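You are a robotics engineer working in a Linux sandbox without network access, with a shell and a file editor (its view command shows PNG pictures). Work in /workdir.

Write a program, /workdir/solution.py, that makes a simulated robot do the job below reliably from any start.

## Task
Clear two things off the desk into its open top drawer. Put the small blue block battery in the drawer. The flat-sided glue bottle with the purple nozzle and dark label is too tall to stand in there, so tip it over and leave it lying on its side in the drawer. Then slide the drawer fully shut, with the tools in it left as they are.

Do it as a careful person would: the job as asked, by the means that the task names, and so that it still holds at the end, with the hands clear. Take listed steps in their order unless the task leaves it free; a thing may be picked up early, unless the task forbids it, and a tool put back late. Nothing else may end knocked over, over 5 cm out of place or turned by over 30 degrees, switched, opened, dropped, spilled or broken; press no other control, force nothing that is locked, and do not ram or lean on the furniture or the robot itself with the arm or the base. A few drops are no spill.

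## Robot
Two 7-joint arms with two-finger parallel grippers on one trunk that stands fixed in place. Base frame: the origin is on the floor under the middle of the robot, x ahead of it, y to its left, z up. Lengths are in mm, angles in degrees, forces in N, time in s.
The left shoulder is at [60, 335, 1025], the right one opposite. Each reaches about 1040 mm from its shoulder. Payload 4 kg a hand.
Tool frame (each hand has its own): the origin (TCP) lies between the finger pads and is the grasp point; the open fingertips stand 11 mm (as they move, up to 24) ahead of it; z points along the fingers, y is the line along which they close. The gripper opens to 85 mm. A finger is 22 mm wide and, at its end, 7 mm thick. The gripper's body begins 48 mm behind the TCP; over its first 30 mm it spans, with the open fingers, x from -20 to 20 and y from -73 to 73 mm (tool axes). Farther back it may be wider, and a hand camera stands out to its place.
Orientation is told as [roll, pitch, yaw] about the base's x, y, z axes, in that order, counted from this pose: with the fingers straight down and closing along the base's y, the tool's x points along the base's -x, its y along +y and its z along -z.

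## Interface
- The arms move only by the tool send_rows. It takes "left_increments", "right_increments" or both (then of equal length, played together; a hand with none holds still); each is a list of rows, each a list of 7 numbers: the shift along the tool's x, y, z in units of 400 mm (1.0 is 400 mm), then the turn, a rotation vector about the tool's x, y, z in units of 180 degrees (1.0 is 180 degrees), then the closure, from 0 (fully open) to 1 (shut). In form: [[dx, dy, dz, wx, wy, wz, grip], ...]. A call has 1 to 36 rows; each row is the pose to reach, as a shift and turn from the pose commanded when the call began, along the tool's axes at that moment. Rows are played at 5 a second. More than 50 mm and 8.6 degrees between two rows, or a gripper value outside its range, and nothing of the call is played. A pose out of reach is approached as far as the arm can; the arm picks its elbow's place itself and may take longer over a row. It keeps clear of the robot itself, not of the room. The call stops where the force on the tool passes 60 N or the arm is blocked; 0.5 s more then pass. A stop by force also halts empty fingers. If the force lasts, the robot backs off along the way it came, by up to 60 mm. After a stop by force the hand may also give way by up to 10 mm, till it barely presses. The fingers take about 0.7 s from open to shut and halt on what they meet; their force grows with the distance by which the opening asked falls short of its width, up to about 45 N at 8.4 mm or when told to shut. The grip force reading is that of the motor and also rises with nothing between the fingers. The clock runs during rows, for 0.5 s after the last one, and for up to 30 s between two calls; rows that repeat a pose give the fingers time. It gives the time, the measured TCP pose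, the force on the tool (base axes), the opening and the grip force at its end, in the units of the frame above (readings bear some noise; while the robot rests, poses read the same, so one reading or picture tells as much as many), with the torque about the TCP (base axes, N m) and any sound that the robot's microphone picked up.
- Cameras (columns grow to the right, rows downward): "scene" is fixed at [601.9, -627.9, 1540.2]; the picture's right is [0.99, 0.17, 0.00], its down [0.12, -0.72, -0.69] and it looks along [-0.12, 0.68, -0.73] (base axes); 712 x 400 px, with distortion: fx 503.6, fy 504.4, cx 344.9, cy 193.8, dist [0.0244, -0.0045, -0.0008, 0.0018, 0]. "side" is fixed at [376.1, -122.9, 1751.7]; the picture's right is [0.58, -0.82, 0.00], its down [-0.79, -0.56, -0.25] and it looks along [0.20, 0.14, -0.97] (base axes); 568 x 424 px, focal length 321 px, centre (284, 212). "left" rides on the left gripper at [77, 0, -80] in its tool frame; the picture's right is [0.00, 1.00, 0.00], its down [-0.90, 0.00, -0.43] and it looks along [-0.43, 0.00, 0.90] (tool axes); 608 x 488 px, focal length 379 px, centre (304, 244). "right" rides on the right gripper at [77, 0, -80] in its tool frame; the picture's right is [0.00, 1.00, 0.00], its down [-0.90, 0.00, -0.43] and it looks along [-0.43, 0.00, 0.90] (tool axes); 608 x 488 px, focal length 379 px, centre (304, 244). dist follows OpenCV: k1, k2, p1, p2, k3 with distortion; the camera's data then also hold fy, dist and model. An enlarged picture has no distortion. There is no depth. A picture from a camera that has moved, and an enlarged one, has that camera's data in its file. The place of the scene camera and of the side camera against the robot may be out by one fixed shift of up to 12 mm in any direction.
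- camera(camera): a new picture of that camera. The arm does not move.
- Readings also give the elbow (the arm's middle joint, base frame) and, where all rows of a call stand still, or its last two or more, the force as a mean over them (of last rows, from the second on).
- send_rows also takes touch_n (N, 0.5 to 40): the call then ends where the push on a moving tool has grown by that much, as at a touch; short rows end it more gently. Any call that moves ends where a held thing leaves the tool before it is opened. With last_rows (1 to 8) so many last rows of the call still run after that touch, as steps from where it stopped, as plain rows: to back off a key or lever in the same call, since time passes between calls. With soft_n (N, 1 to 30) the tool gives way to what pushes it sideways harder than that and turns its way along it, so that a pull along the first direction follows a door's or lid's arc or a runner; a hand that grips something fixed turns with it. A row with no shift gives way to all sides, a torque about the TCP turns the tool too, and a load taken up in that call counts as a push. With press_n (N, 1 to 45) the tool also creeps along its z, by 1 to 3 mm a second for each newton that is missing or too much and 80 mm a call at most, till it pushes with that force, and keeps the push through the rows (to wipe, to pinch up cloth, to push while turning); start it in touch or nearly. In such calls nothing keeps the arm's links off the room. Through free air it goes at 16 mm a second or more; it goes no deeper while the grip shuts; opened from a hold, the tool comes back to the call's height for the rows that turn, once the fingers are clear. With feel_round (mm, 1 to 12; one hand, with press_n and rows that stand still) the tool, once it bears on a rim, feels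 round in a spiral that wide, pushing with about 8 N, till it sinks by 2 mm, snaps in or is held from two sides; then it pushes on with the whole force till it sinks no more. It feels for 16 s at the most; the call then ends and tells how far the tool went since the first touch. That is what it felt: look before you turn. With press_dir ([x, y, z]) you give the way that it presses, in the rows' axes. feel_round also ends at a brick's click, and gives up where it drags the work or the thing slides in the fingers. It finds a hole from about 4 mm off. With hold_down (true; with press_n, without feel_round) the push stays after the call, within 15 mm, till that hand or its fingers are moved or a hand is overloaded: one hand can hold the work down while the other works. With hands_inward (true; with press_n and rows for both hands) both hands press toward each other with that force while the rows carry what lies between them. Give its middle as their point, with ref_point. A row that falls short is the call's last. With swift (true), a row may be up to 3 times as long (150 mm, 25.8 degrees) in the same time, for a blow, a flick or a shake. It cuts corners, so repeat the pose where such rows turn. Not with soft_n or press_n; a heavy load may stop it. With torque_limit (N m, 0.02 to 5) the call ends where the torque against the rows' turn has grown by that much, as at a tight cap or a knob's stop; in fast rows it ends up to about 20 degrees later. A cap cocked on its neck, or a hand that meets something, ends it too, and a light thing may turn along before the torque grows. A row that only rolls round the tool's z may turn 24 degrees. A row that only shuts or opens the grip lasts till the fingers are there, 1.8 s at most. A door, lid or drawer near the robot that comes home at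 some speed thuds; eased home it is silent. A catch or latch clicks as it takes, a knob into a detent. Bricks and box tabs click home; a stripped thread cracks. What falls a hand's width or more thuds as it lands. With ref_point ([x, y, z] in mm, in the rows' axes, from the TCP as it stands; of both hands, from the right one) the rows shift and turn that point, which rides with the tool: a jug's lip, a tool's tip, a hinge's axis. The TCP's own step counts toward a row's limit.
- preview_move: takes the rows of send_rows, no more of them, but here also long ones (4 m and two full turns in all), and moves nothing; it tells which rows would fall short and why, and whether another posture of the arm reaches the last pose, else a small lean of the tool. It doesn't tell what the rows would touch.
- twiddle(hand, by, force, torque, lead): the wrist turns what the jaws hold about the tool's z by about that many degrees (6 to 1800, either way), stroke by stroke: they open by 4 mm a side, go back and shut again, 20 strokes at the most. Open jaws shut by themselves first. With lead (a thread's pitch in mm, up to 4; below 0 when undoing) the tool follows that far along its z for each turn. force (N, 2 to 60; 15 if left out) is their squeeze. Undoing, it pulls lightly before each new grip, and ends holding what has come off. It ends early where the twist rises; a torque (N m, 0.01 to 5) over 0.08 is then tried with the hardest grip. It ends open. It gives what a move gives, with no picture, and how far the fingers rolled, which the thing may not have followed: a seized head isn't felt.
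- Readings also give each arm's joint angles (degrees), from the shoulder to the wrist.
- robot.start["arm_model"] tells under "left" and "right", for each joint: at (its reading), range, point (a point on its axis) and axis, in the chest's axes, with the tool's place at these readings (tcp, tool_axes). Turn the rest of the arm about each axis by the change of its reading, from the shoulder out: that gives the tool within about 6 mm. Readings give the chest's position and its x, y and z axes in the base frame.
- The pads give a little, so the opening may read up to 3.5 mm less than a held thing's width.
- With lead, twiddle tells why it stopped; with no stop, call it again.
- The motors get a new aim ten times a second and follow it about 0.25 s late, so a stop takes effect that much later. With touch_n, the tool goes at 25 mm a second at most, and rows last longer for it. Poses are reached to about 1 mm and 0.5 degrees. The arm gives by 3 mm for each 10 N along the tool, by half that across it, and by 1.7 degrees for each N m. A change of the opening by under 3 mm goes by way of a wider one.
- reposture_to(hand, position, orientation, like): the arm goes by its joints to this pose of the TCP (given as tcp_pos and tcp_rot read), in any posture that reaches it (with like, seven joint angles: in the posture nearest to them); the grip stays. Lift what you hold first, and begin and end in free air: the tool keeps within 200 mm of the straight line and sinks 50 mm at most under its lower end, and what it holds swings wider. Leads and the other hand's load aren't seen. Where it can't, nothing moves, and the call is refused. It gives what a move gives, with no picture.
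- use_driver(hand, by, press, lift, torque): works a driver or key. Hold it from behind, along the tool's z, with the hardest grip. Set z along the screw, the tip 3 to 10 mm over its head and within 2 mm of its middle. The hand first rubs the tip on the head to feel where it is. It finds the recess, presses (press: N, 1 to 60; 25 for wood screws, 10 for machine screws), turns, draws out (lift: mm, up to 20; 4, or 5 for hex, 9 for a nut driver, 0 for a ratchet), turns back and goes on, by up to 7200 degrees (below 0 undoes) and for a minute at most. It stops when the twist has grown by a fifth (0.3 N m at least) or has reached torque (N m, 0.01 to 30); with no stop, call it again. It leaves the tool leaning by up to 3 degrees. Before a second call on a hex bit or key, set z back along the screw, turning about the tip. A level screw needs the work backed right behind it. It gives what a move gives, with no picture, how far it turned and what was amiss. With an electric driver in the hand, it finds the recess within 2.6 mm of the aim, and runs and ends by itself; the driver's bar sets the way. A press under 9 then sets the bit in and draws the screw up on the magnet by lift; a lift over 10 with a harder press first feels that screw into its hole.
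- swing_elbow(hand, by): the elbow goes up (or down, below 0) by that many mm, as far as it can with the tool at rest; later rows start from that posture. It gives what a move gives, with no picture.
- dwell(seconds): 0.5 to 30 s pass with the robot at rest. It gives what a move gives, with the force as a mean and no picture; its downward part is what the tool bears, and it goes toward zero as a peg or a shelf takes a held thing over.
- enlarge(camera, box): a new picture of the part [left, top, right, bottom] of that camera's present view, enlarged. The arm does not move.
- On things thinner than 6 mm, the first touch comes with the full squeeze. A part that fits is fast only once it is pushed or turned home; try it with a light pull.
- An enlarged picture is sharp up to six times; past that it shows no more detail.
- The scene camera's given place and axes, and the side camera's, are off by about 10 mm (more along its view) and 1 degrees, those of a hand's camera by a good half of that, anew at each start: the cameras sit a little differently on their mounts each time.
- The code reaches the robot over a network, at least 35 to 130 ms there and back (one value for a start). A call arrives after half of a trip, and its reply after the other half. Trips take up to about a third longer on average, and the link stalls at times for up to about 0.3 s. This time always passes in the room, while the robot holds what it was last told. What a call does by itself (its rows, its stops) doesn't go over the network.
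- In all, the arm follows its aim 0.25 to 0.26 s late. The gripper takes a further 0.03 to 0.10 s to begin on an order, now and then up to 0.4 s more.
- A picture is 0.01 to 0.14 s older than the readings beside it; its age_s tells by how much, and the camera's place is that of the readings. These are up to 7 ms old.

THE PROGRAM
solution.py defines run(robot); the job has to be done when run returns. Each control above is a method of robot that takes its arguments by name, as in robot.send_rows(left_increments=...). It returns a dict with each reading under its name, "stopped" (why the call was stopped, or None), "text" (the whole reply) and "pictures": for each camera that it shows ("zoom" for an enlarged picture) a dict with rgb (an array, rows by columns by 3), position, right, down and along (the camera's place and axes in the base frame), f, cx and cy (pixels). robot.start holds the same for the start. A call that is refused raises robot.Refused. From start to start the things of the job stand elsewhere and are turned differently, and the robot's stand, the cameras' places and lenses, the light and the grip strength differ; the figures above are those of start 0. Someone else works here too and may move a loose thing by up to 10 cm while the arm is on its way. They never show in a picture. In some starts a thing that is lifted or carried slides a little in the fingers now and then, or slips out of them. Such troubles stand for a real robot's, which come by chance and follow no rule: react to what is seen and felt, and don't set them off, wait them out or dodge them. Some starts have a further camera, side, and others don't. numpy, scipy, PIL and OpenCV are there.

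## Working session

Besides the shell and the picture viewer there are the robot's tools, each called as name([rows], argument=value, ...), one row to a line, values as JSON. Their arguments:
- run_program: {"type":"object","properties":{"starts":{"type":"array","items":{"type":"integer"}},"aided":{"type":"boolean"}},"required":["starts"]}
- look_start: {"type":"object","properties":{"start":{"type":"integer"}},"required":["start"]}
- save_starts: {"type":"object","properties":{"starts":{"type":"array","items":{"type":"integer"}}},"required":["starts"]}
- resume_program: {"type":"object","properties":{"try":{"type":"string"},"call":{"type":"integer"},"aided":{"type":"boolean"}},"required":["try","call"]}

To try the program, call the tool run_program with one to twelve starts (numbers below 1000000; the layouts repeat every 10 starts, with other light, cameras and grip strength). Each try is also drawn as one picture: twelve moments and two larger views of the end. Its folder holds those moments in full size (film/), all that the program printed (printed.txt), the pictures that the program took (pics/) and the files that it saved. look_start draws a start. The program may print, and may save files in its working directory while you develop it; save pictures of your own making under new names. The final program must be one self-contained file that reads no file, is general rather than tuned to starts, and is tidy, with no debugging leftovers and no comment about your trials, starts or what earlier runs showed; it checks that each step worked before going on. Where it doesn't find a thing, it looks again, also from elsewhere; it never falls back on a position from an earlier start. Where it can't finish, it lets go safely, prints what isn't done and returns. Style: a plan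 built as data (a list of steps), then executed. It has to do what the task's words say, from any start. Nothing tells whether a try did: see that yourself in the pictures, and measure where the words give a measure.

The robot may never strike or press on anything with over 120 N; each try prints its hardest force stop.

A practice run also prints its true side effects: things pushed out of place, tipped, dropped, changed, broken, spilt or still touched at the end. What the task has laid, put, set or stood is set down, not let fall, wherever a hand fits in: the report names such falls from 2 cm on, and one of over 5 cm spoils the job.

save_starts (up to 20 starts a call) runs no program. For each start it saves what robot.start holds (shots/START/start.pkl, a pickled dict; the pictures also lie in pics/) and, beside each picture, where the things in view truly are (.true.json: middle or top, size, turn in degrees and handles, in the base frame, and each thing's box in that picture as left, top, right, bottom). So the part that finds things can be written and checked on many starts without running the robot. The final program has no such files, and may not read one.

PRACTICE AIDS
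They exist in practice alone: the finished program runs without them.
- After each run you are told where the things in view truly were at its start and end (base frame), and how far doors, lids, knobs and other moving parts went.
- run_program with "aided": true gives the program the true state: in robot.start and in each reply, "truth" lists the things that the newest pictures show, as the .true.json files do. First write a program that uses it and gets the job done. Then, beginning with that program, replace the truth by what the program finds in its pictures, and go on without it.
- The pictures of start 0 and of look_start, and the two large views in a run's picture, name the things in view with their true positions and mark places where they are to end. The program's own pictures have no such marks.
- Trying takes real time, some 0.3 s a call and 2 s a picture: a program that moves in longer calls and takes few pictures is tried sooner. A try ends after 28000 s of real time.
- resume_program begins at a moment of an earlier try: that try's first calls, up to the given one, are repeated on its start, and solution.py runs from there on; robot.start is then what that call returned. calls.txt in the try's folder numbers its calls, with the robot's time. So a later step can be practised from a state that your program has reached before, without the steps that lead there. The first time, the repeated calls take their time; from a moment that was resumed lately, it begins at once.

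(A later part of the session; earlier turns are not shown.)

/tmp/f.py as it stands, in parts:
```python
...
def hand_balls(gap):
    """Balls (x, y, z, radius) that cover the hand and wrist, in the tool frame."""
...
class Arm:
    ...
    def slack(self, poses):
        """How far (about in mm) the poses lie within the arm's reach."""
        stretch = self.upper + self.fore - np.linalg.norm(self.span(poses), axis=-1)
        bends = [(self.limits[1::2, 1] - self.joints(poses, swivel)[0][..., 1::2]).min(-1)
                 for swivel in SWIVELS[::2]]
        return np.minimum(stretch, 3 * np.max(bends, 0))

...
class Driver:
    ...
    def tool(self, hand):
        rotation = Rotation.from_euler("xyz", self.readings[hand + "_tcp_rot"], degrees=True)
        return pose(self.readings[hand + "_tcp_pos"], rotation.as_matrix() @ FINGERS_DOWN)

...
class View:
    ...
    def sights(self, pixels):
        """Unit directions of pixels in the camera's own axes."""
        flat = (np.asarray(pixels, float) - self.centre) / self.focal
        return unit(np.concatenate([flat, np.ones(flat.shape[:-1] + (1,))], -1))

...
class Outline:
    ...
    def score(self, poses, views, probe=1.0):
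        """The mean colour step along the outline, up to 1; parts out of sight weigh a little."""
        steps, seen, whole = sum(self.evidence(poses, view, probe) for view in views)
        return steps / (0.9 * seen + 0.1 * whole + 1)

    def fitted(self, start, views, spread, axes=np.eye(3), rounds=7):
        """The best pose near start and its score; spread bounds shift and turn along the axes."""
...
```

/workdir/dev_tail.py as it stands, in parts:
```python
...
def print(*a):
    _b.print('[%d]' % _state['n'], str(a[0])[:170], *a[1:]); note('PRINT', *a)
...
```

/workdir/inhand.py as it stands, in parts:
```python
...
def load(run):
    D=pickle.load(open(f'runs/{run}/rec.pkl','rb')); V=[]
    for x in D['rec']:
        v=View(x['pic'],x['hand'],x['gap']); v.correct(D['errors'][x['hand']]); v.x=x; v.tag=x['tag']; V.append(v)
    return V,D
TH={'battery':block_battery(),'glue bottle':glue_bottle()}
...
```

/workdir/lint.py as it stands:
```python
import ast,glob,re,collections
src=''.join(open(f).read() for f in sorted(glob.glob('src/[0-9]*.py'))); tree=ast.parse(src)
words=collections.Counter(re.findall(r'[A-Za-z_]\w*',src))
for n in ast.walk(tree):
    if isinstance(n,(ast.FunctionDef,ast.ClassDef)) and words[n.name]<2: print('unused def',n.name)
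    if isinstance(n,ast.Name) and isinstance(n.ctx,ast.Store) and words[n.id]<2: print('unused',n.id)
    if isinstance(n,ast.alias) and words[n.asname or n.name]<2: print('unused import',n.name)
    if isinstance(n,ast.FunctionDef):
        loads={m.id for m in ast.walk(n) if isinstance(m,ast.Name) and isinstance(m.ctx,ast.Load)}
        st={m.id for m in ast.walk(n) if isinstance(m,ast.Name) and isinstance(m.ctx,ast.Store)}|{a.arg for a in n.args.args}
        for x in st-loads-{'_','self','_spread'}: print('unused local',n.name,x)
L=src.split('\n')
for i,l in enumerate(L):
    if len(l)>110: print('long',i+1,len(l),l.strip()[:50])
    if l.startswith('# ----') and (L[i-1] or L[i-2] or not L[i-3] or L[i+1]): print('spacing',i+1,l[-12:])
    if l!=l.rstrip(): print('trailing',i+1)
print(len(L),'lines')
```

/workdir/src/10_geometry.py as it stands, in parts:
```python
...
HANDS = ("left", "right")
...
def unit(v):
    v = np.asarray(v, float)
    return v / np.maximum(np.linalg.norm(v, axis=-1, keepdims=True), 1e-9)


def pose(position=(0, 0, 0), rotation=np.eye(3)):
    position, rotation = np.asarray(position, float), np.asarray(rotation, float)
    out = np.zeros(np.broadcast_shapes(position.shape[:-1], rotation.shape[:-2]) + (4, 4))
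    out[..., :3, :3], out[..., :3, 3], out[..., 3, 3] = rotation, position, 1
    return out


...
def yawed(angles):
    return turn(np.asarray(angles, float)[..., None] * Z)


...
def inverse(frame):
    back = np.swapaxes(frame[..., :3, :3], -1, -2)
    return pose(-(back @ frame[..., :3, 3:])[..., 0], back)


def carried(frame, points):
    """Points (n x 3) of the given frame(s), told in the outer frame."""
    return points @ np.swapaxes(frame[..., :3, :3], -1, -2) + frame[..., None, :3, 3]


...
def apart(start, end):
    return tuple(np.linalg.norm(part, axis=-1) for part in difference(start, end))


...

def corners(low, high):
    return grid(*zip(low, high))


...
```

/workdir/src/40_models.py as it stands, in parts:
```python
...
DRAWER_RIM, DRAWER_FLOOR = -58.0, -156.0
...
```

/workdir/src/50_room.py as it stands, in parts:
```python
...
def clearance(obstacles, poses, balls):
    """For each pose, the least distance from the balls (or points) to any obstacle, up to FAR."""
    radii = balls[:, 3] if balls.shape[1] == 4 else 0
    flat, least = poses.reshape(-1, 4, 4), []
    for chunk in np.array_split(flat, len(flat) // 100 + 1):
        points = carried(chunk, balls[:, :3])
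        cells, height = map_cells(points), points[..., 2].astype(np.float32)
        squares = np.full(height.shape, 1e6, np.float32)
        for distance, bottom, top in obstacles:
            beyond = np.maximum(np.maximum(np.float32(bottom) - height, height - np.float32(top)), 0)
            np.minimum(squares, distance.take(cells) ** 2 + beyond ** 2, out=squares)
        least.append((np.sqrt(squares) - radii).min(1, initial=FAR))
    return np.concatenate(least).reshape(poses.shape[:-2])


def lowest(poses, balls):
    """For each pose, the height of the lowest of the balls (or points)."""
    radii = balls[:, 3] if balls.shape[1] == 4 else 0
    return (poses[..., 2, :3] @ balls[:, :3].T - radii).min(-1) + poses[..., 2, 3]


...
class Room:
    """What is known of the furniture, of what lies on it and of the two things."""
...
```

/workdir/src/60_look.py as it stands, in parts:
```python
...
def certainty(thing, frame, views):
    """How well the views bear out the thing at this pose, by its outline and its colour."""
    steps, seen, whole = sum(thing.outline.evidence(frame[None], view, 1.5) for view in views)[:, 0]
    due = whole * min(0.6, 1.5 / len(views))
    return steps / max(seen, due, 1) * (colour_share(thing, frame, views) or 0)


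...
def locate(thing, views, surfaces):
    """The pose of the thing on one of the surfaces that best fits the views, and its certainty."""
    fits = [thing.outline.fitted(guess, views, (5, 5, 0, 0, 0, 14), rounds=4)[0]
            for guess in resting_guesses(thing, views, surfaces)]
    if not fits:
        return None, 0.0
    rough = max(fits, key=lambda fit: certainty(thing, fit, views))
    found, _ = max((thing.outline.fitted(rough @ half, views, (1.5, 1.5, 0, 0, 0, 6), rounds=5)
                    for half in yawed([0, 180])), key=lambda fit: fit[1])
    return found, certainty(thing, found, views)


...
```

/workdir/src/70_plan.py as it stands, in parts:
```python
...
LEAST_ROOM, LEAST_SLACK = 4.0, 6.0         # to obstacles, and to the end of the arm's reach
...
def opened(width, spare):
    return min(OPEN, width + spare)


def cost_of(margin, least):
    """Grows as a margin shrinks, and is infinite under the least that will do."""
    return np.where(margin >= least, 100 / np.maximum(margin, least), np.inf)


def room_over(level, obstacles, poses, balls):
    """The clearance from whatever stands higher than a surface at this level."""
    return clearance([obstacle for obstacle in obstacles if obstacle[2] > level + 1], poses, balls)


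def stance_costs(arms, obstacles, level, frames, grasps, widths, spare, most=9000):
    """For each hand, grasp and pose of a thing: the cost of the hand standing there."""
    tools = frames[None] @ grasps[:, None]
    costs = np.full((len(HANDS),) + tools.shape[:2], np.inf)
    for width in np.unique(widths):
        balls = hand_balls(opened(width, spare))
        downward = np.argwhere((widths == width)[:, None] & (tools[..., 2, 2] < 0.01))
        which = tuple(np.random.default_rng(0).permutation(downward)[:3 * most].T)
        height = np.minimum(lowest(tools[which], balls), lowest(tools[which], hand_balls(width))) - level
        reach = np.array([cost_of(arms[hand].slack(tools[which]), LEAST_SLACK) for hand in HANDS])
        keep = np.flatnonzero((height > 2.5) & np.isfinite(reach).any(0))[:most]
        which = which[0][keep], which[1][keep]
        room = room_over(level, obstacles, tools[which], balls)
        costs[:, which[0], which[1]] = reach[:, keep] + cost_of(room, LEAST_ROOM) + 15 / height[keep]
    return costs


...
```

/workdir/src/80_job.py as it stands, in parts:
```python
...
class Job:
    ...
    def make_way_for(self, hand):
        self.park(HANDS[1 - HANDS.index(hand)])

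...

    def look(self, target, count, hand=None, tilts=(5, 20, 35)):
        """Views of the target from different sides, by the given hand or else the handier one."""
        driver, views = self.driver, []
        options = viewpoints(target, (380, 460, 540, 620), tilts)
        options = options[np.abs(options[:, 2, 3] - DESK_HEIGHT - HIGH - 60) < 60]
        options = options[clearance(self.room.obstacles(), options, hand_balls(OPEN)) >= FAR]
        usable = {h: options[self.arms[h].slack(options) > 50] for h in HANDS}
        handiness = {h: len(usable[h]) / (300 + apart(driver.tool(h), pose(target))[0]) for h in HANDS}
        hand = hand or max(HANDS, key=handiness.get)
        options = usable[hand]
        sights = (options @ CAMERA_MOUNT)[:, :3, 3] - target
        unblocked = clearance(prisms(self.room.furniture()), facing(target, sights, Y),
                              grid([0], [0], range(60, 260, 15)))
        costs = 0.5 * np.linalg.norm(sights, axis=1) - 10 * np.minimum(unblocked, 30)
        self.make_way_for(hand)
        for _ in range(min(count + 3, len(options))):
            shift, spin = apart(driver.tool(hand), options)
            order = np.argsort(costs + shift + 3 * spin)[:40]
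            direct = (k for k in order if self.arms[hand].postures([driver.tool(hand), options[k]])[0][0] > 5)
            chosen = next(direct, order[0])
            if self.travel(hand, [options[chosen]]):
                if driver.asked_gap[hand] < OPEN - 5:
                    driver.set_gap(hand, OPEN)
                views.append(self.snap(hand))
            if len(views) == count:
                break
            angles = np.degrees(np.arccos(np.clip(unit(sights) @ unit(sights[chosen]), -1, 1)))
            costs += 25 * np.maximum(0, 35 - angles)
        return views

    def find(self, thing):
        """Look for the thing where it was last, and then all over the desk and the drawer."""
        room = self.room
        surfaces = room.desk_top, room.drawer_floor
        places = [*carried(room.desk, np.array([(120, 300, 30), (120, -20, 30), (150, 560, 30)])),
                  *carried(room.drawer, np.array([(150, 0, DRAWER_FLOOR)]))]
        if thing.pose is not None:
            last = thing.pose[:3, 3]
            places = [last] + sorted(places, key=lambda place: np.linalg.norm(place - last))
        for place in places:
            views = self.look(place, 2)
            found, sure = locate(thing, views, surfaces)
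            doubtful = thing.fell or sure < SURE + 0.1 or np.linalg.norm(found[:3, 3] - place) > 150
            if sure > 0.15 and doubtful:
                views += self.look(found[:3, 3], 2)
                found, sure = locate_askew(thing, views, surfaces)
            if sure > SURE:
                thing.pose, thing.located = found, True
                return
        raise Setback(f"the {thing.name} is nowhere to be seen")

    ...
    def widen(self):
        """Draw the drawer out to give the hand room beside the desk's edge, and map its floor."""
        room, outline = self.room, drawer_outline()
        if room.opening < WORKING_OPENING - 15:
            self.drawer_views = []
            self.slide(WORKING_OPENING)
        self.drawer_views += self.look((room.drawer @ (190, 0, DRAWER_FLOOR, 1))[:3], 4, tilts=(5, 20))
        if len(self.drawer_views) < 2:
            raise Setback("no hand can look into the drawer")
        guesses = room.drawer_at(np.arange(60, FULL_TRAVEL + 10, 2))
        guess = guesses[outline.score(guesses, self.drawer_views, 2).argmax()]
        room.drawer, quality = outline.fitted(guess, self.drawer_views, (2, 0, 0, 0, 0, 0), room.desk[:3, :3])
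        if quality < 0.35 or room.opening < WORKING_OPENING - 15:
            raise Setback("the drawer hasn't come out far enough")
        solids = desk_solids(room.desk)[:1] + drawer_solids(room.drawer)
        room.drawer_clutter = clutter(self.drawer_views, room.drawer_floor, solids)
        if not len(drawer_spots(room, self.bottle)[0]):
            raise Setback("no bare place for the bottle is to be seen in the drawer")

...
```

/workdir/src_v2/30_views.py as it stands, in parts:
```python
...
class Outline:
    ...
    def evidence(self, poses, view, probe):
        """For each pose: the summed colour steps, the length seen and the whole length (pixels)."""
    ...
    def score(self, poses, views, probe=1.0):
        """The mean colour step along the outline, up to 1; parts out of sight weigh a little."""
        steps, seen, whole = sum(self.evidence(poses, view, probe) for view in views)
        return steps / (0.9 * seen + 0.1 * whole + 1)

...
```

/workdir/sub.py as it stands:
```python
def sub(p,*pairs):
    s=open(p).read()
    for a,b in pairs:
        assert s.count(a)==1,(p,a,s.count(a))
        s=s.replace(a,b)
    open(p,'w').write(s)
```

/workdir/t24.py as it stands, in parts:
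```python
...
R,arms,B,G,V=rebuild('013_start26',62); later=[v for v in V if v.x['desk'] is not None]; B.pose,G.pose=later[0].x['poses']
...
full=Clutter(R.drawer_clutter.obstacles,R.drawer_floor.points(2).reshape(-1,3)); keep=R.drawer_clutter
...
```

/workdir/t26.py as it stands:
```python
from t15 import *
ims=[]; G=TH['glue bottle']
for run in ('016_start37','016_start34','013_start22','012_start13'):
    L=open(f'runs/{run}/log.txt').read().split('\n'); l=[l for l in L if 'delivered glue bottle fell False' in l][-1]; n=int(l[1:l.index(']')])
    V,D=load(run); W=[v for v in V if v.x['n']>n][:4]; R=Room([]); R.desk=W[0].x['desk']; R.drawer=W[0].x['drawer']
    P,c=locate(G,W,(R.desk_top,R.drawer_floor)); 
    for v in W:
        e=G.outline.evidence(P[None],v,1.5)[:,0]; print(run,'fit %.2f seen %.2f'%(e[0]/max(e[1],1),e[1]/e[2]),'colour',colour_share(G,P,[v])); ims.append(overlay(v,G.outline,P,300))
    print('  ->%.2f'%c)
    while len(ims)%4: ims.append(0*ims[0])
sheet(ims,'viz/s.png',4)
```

View /workdir/viz/s.png

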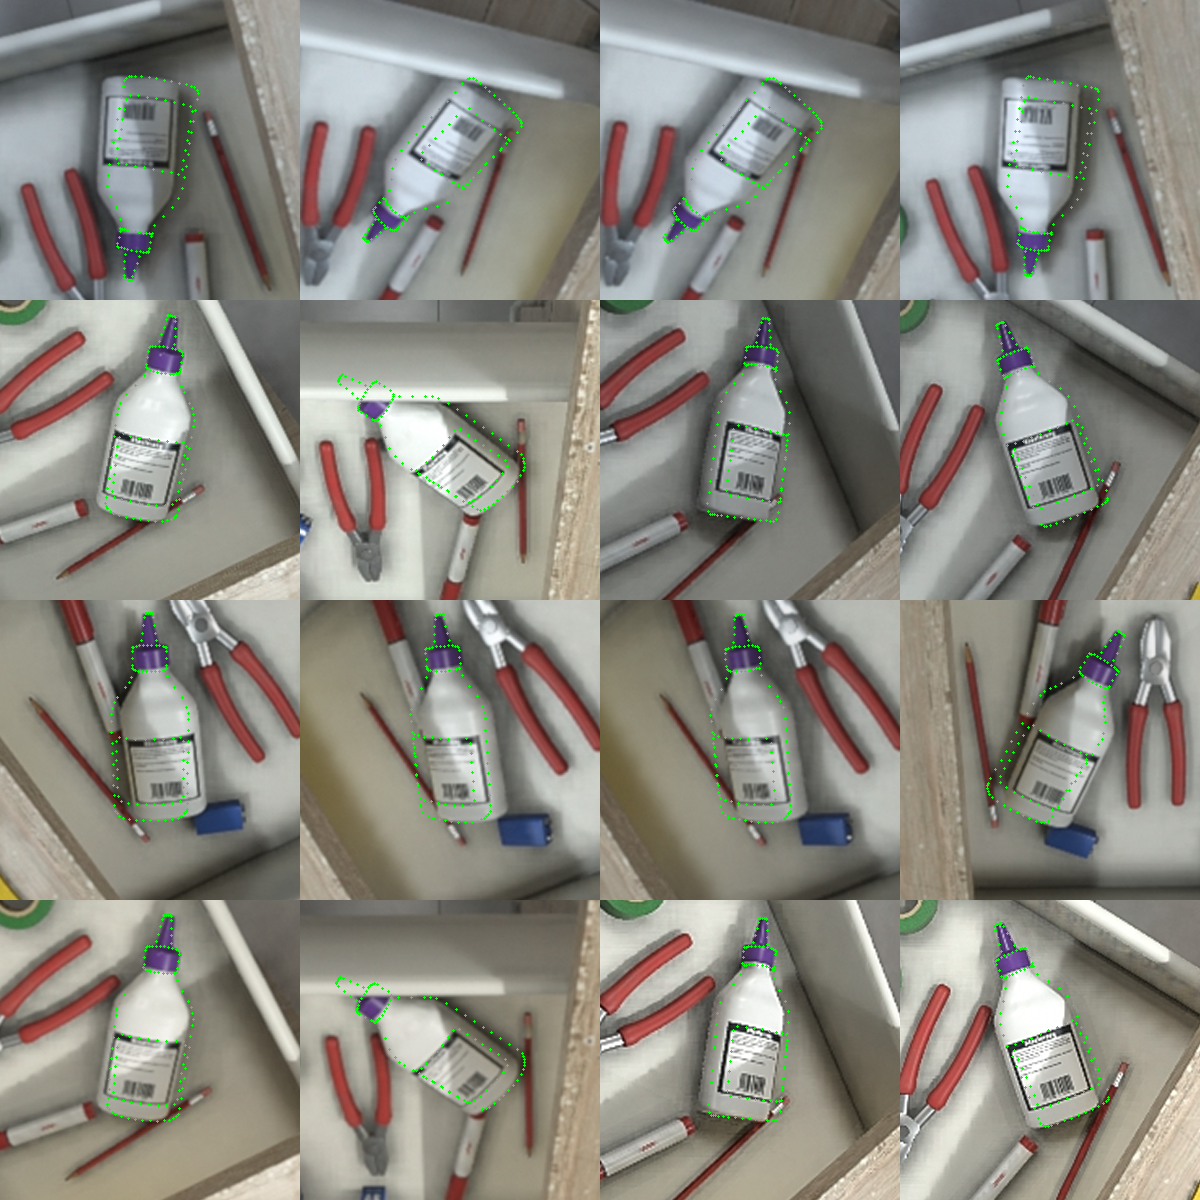

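```bash
cd /workdir && python - <<'EOF'
from sub import sub
sub('src/60_look.py',
("""    found, _ = max((thing.outline.fitted(rough @ half, views, (1.5, 1.5, 0, 0, 0, 6), rounds=5)
                    for half in yawed([0, 180])), key=lambda fit: fit[1])
    return found, certainty(thing, found, views)
""","""    landmark = pose(carried(rough, thing.core).mean(0))
    swung = landmark @ yawed(np.arange(-18, 19)) @ inverse(landmark) @ rough
    starts = [poses[thing.outline.score(poses, views, 1.5).argmax()] for poses in (swung, swung @ yawed(180))]
    found, _ = max((thing.outline.fitted(start, views, (1.5, 1.5, 0, 0, 0, 3), rounds=5) for start in starts),
                   key=lambda fit: fit[1])
    return found, certainty(thing, found, views)
"""))
sub('src/80_job.py',
("""    def look(self, target, count, hand=None, tilts=(5, 20, 35)):
        \"\"\"Views of the target from different sides, by the given hand or else the handier one.\"\"\"
""","""    def look(self, target, count, hand=None, tilts=(5, 20, 35), earlier=()):
        \"\"\"Views of the target from new sides, by the given hand or else the handier one.\"\"\"
"""),
("""        self.make_way_for(hand)
        for _ in range(min(count + 3, len(options))):
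            shift, spin = apart(driver.tool(hand), options)
            order = np.argsort(costs + shift + 3 * spin)[:40]
""","""        used = [view.eye - target for view in earlier]
        self.make_way_for(hand)
        for _ in range(min(count + 3, len(options))):
            shift, spin = apart(driver.tool(hand), options)
            angles = np.degrees(np.arccos(np.clip(unit(sights) @ unit(np.reshape(used, (-1, 3))).T, -1, 1)))
            order = np.argsort(costs + shift + 3 * spin + 25 * np.maximum(0, 35 - angles).sum(1))[:40]
"""),
("""            angles = np.degrees(np.arccos(np.clip(unit(sights) @ unit(sights[chosen]), -1, 1)))
            costs += 25 * np.maximum(0, 35 - angles)
""","""            used.append(sights[chosen])
"""),
("""                views += self.look(found[:3, 3], 2)
""","""                views += self.look(found[:3, 3], 2, earlier=views)
"""),
("""        self.drawer_views += self.look((room.drawer @ (190, 0, DRAWER_FLOOR, 1))[:3], 4, tilts=(5, 20))
""","""        middle = (room.drawer @ (190, 0, DRAWER_FLOOR, 1))[:3]
        self.drawer_views += self.look(middle, 4, tilts=(5, 20), earlier=self.drawer_views)
"""))
EOF
python lint.py; python t26.py | grep -- "->"; cat > t27.py <<'EOF'
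from t15 import *
from multiprocessing import Pool
import re
def one(run):
    L=open(f'runs/{run}/log.txt').read().split('\n'); V,D=load(run); out=[]
    later=[v for v in V if v.x['desk'] is not None]
    for l in L:
        m=re.match(r'\[(\d+)\] locate (battery|glue bottle) (\d+) ([\d.]+) \[([^\]]*)\]',l)
        if m:
            n,k=int(m[1]),int(m[3]); W=[v for v in V if v.x['n']<=n][-k:]; x=W[-1].x if W[-1].x['desk'] is not None else later[0].x
            R=Room([]); R.desk=x['desk']; R.drawer=x['drawer']
            P,c=locate(TH[m[2]],W,(R.desk_top,R.drawer_floor))
            out.append((run,n,m[2],k,float(m[4]),round(c,2),round(np.linalg.norm(P[:3,3]-np.array(m[5].split(),float)),1)))
    return out
if __name__=='__main__':
    with Pool(2) as p: R=sum(p.map(one,[r for r in sorted(os.listdir('runs')) if r[:3] in('012','013','016')]),[])
    print(len(R))
    for r in R:
        if abs(r[4]-r[5])>0.03 or r[5]<0.42 or r[6]>2: print(*r)
EOF
OMP_NUM_THREADS=1 python t27.py
```

```text
unused def run
1695 lines
  ->0.53
  ->0.55
  ->0.56
  ->0.59multiprocessing.pool.RemoteTraceback: 
"""
Traceback (most recent call last):
  File "/workdir/t27.py", line 5, in one
    L=open(f'runs/{run}/log.txt').read().split('\n'); V,D=load(run); out=[]
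                                                          ~~~~^^^^^
  File "/workdir/inhand.py", line 3, in load
    D=pickle.load(open(f'runs/{run}/rec.pkl','rb')); V=[]
                  ~~~~^^^^^^^^^^^^^^^^^^^^^^^^^^^^
FileNotFoundError: [Errno 2] No such file or directory: 'runs/016_start23/rec.pkl'
"""

The above exception was the direct cause of the following exception:

Traceback (most recent call last):
  File "/workdir/t27.py", line 16, in <module>
    with Pool(2) as p: R=sum(p.map(one,[r for r in sorted(os.listdir('runs')) if r[:3] in('012','013','016')]),[])
                             ~~~~~^^^^^^^^^^^^^^^^^^^^^^^^^^^^^^^^^^^^^^^^^^^^^^^^^^^^^^^^^^^^^^^^^^^^^^^^^^^^
FileNotFoundError: [Errno 2] No such file or directory: 'runs/016_start23/rec.pkl'
```

```bash
cd /workdir && for s in 23 32 33; do echo == $s; ls -la --time-style=full-iso runs/016_start$s | cut -c23-; tail -4 runs/016_start$s/log.txt | cut -c1-200; tail -2 runs/016_start$s/replies.txt | cut -c1-300; done; ls runs | grep -E "start(23|32|33)$"; free -m
```

```text
== 23

ent  4096 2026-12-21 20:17:46.947760350 +0000 .
ent  4096 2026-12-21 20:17:34.407759918 +0000 ..
ent  4096 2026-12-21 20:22:12.431769500 +0000 .link
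ent   504 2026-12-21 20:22:49.511770778 +0000 log.txt
ent  4096 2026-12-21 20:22:12.399769498 +0000 pics
ent     0 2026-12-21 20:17:36.511759990 +0000 printed.txt
ent 34453 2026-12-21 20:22:12.487769502 +0000 replies.txt
ent 88055 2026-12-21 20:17:34.420585988 +0000 solution.py
[39]   reposture right True
[48] slid drawer False 369.5
[56]   reposture right True
[65] widened 367.7 best bottle room 22.0
[65] camera picture<_snap2<look<widen<succeeds {'camera': 'right'} 
    taken
== 32

ent  4096 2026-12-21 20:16:37.511757957 +0000 .
ent  4096 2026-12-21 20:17:34.407759918 +0000 ..
ent  4096 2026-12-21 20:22:58.111771074 +0000 .link
ent  1135 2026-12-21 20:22:47.263770700 +0000 log.txt
ent  4096 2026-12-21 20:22:58.099084426 +0000 pics
ent     0 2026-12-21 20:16:21.275683413 +0000 printed.txt
ent 40711 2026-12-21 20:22:58.175771076 +0000 replies.txt
ent 88055 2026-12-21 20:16:19.775186938 +0000 solution.py
[72]   confirm battery seen 0.52 sight True fit 0.60 colour 1 [0.8 1.4]
[72]   confirm glue bottle seen 0.94 sight True fit 0.64 colour 1 [0.6 1.9]
[74] took glue bottle ('left w42 grasp [-8.  0.  4.] [ 0.9  0.  -0.5] cam 0.9 goal [100. 475.  60.] [0. 0. 1.] lift 85', 41.5, 43.7)
[76]   slid False [ 1.4  0.  -1.4  0.3  0.3 -0. ] gap 41.5
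[78] camera picture<_snap2<has_slid<carry<deliver {'camera': 'left'} 
    taken
== 33

ent  4096 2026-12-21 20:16:33.791757829 +0000 .
ent  4096 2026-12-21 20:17:34.407759918 +0000 ..
ent  4096 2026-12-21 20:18:52.699762616 +0000 .link
ent   394 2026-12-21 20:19:33.255764014 +0000 log.txt
ent  4096 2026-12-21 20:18:52.675317468 +0000 pics
ent     0 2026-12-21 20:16:19.278403998 +0000 printed.txt
ent 27056 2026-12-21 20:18:52.731762617 +0000 replies.txt
ent 88055 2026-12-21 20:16:17.858442356 +0000 solution.py
[29] locate glue bottle 8 0.58 [776.4 130.9 810.1] [ 0.  0. 10.] False
[33]   reposture right True
[42] slid drawer False 369.6
[56] widened 368.5 best bottle room 17.2
[56] camera picture<_snap2<look<widen<succeeds {'camera': 'right'} 
    taken
016_start23
016_start32
016_start33
               total        used        free      shared  buff/cache   available
Mem:            3987         359        3013          13         844        3627
Swap:              0           0           0
```

```bash
cd /workdir && python - <<'EOF'
from sub import sub
sub('src/10_geometry.py',
("""def corners(low, high):""","""def batches(array, size):
    return np.array_split(array, len(array) // size + 1)


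def corners(low, high):"""))
sub('src/30_views.py',
("""        steps, seen, whole = sum(self.evidence(poses, view, probe) for view in views)
""","""        steps, seen, whole = np.hstack([sum(self.evidence(batch, view, probe) for view in views)
                                        for batch in batches(poses, 150)])
"""))
sub('src/50_room.py',
("""    flat, least = poses.reshape(-1, 4, 4), []
    for chunk in np.array_split(flat, len(flat) // 100 + 1):
        points = carried(chunk, balls[:, :3])
""","""    least = []
    for batch in batches(poses.reshape(-1, 4, 4), 100):
        points = carried(batch, balls[:, :3])
"""),
("""    return (poses[..., 2, :3] @ balls[:, :3].T - radii).min(-1) + poses[..., 2, 3]
""","""    heights = [(batch[:, 2, :3] @ balls[:, :3].T - radii).min(1) + batch[:, 2, 3]
               for batch in batches(poses.reshape(-1, 4, 4), 500)]
    return np.concatenate(heights).reshape(poses.shape[:-2])
"""))
sub('src/70_plan.py',
("""    tools = frames[None] @ grasps[:, None]
    costs = np.full((len(HANDS),) + tools.shape[:2], np.inf)
    for width in np.unique(widths):
        balls = hand_balls(opened(width, spare))
        downward = np.argwhere((widths == width)[:, None] & (tools[..., 2, 2] < 0.01))
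        which = tuple(np.random.default_rng(0).permutation(downward)[:3 * most].T)
        height = np.minimum(lowest(tools[which], balls), lowest(tools[which], hand_balls(width))) - level
        reach = np.array([cost_of(arms[hand].slack(tools[which]), LEAST_SLACK) for hand in HANDS])
        keep = np.flatnonzero((height > 2.5) & np.isfinite(reach).any(0))[:most]
        which = which[0][keep], which[1][keep]
        room = room_over(level, obstacles, tools[which], balls)
        costs[:, which[0], which[1]] = reach[:, keep] + cost_of(room, LEAST_ROOM) + 15 / height[keep]
    return costs
""","""    costs = np.full((len(HANDS), len(grasps), len(frames)), np.inf)
    downward = grasps[:, :3, 2] @ frames[:, 2, :3].T < 0.01
    for width in np.unique(widths):
        balls = hand_balls(opened(width, spare))
        pairs = np.argwhere(downward & (widths == width)[:, None])
        grasp, frame = np.random.default_rng(0).permutation(pairs)[:3 * most].T
        tools = frames[frame] @ grasps[grasp]
        height = np.minimum(lowest(tools, balls), lowest(tools, hand_balls(width))) - level
        reach = np.array([cost_of(arms[hand].slack(tools), LEAST_SLACK) for hand in HANDS])
        keep = np.flatnonzero((height > 2.5) & np.isfinite(reach).any(0))[:most]
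        room = room_over(level, obstacles, tools[keep], balls)
        costs[:, grasp[keep], frame[keep]] = reach[:, keep] + cost_of(room, LEAST_ROOM) + 15 / height[keep]
    return costs
"""))
EOF
python lint.py; python t28.py; python t24.py | cut -c1-100; sed -i "s/if r\[:3\] in('012','013','016')/if r[:3] in('012','013','016') and os.path.exists(f'runs\/{r}\/rec.pkl')/" t27.py; OMP_NUM_THREADS=1 python t27.py
```

```text
unused def run
1702 lines
imports 92
load 194 MB 1.6s max rss 293
33
rough desk 29 MB 6.2s max rss 315
errors 5 MB 10.4s max rss 361
desk 7 MB 11.8s max rss 361
rebuild 194 MB 2.9s max rss 504
locate 2 MB 3.1s max rss 504
askew 5 MB 4.4s max rss 504
strokes 40 MB 0.8s max rss 504
spots 32 MB 5.0s max rss 504
plan battery 59 MB 10.2s max rss 504
battery aside 37 MB 0.1s max rss 504
plan bottle 59 MB 5.5s max rss 504
bottle aside 59 MB 6.2s max rss 504
held 19 MB 2.0s max rss 504
1.16.1
apart ok (array([], dtype=float64), array([], dtype=float64))
no drawer spots ok None
no deliveries ok None
no drawer spots ok None
no deliveries ok None
no desk spots ok None
far ok None
strokes ok (None, None)
strokes shut ok (None, 'left')
locate ok ((None, 0.0), (None, 0.0))
clutter unseen ok 2500
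clutter bare ok 0
errors ok {'left': np.float64(4.47213595499958), 'right': np.float64(4.47213595499958)}
134
012_start13 155 glue bottle 2 0.41 0.53 5.9
012_start13 163 glue bottle 4 0.42 0.59 6.1
012_start17 144 glue bottle 2 0.42 0.61 6.0
012_start17 150 glue bottle 4 0.42 0.61 6.2
013_start22 246 glue bottle 2 0.42 0.57 8.3
013_start22 252 glue bottle 4 0.41 0.56 11.1
013_start24 175 glue bottle 2 0.39 0.68 24.6
013_start26 143 glue bottle 2 0.4 0.4 0.1
013_start26 149 glue bottle 4 0.38 0.38 0.1
013_start27 95 battery 2 0.28 0.28 0.0
013_start27 101 battery 4 0.29 0.29 0.1
013_start27 107 battery 2 0.31 0.31 0.0
013_start27 116 battery 4 0.3 0.3 0.1
013_start27 122 battery 2 0.31 0.31 0.1
013_start27 128 battery 4 0.37 0.37 0.1
013_start27 156 glue bottle 2 0.44 0.68 12.6
013_start27 171 glue bottle 2 0.6 0.73 3.4
013_start28 154 glue bottle 2 0.49 0.62 6.9
016_start34 245 glue bottle 2 0.39 0.56 5.7
016_start34 253 glue bottle 4 0.4 0.55 5.7
016_start37 117 glue bottle 2 0.32 0.53 11.8
016_start37 123 glue bottle 4 0.32 0.53 12.3
```

```bash
cd /workdir && ls && cat build.sh && python lint.py && wc -l src/*.py
```

```text
ana.py
ana2.py
base.py
build.sh
cam.py
dev.py
dev_faults.py
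dev_tail.py
e_left0.npy
elbows.py
errs.pkl
geo.py
inhand.py
lint.py
mont.py
msgs.py
o1.txt
o2.txt
ortho.py
pics
runs
sfm.py
sheet.py
shots
show.py
solution.py
src
src_v1
src_v2
start0
sub.py
survey_main.py
swv.py
t0.py
t1.py
t10.py
t11.py
t12.py
t13.py
t14.py
t15.py
t16.py
t17.py
t18.py
t19.py
t2.py
t20.py
t21.py
t22.py
t23.py
t24.py
t25.py
t26.py
t27.py
t28.py
t3.py
t4.py
t5.py
t6.py
t7.py
t8.py
t9.py
viz
cd /workdir; cat src/[0-9]*.py dev_tail.py > solution.py; python -m pyflakes solution.py 2>/dev/null; python -c "import solution"
unused def run
1702 lines
  133 src/10_geometry.py
  186 src/20_robot.py
  198 src/30_views.py
  143 src/40_models.py
  229 src/50_room.py
  122 src/60_look.py
  295 src/70_plan.py
  395 src/80_job.py
 1701 total
```

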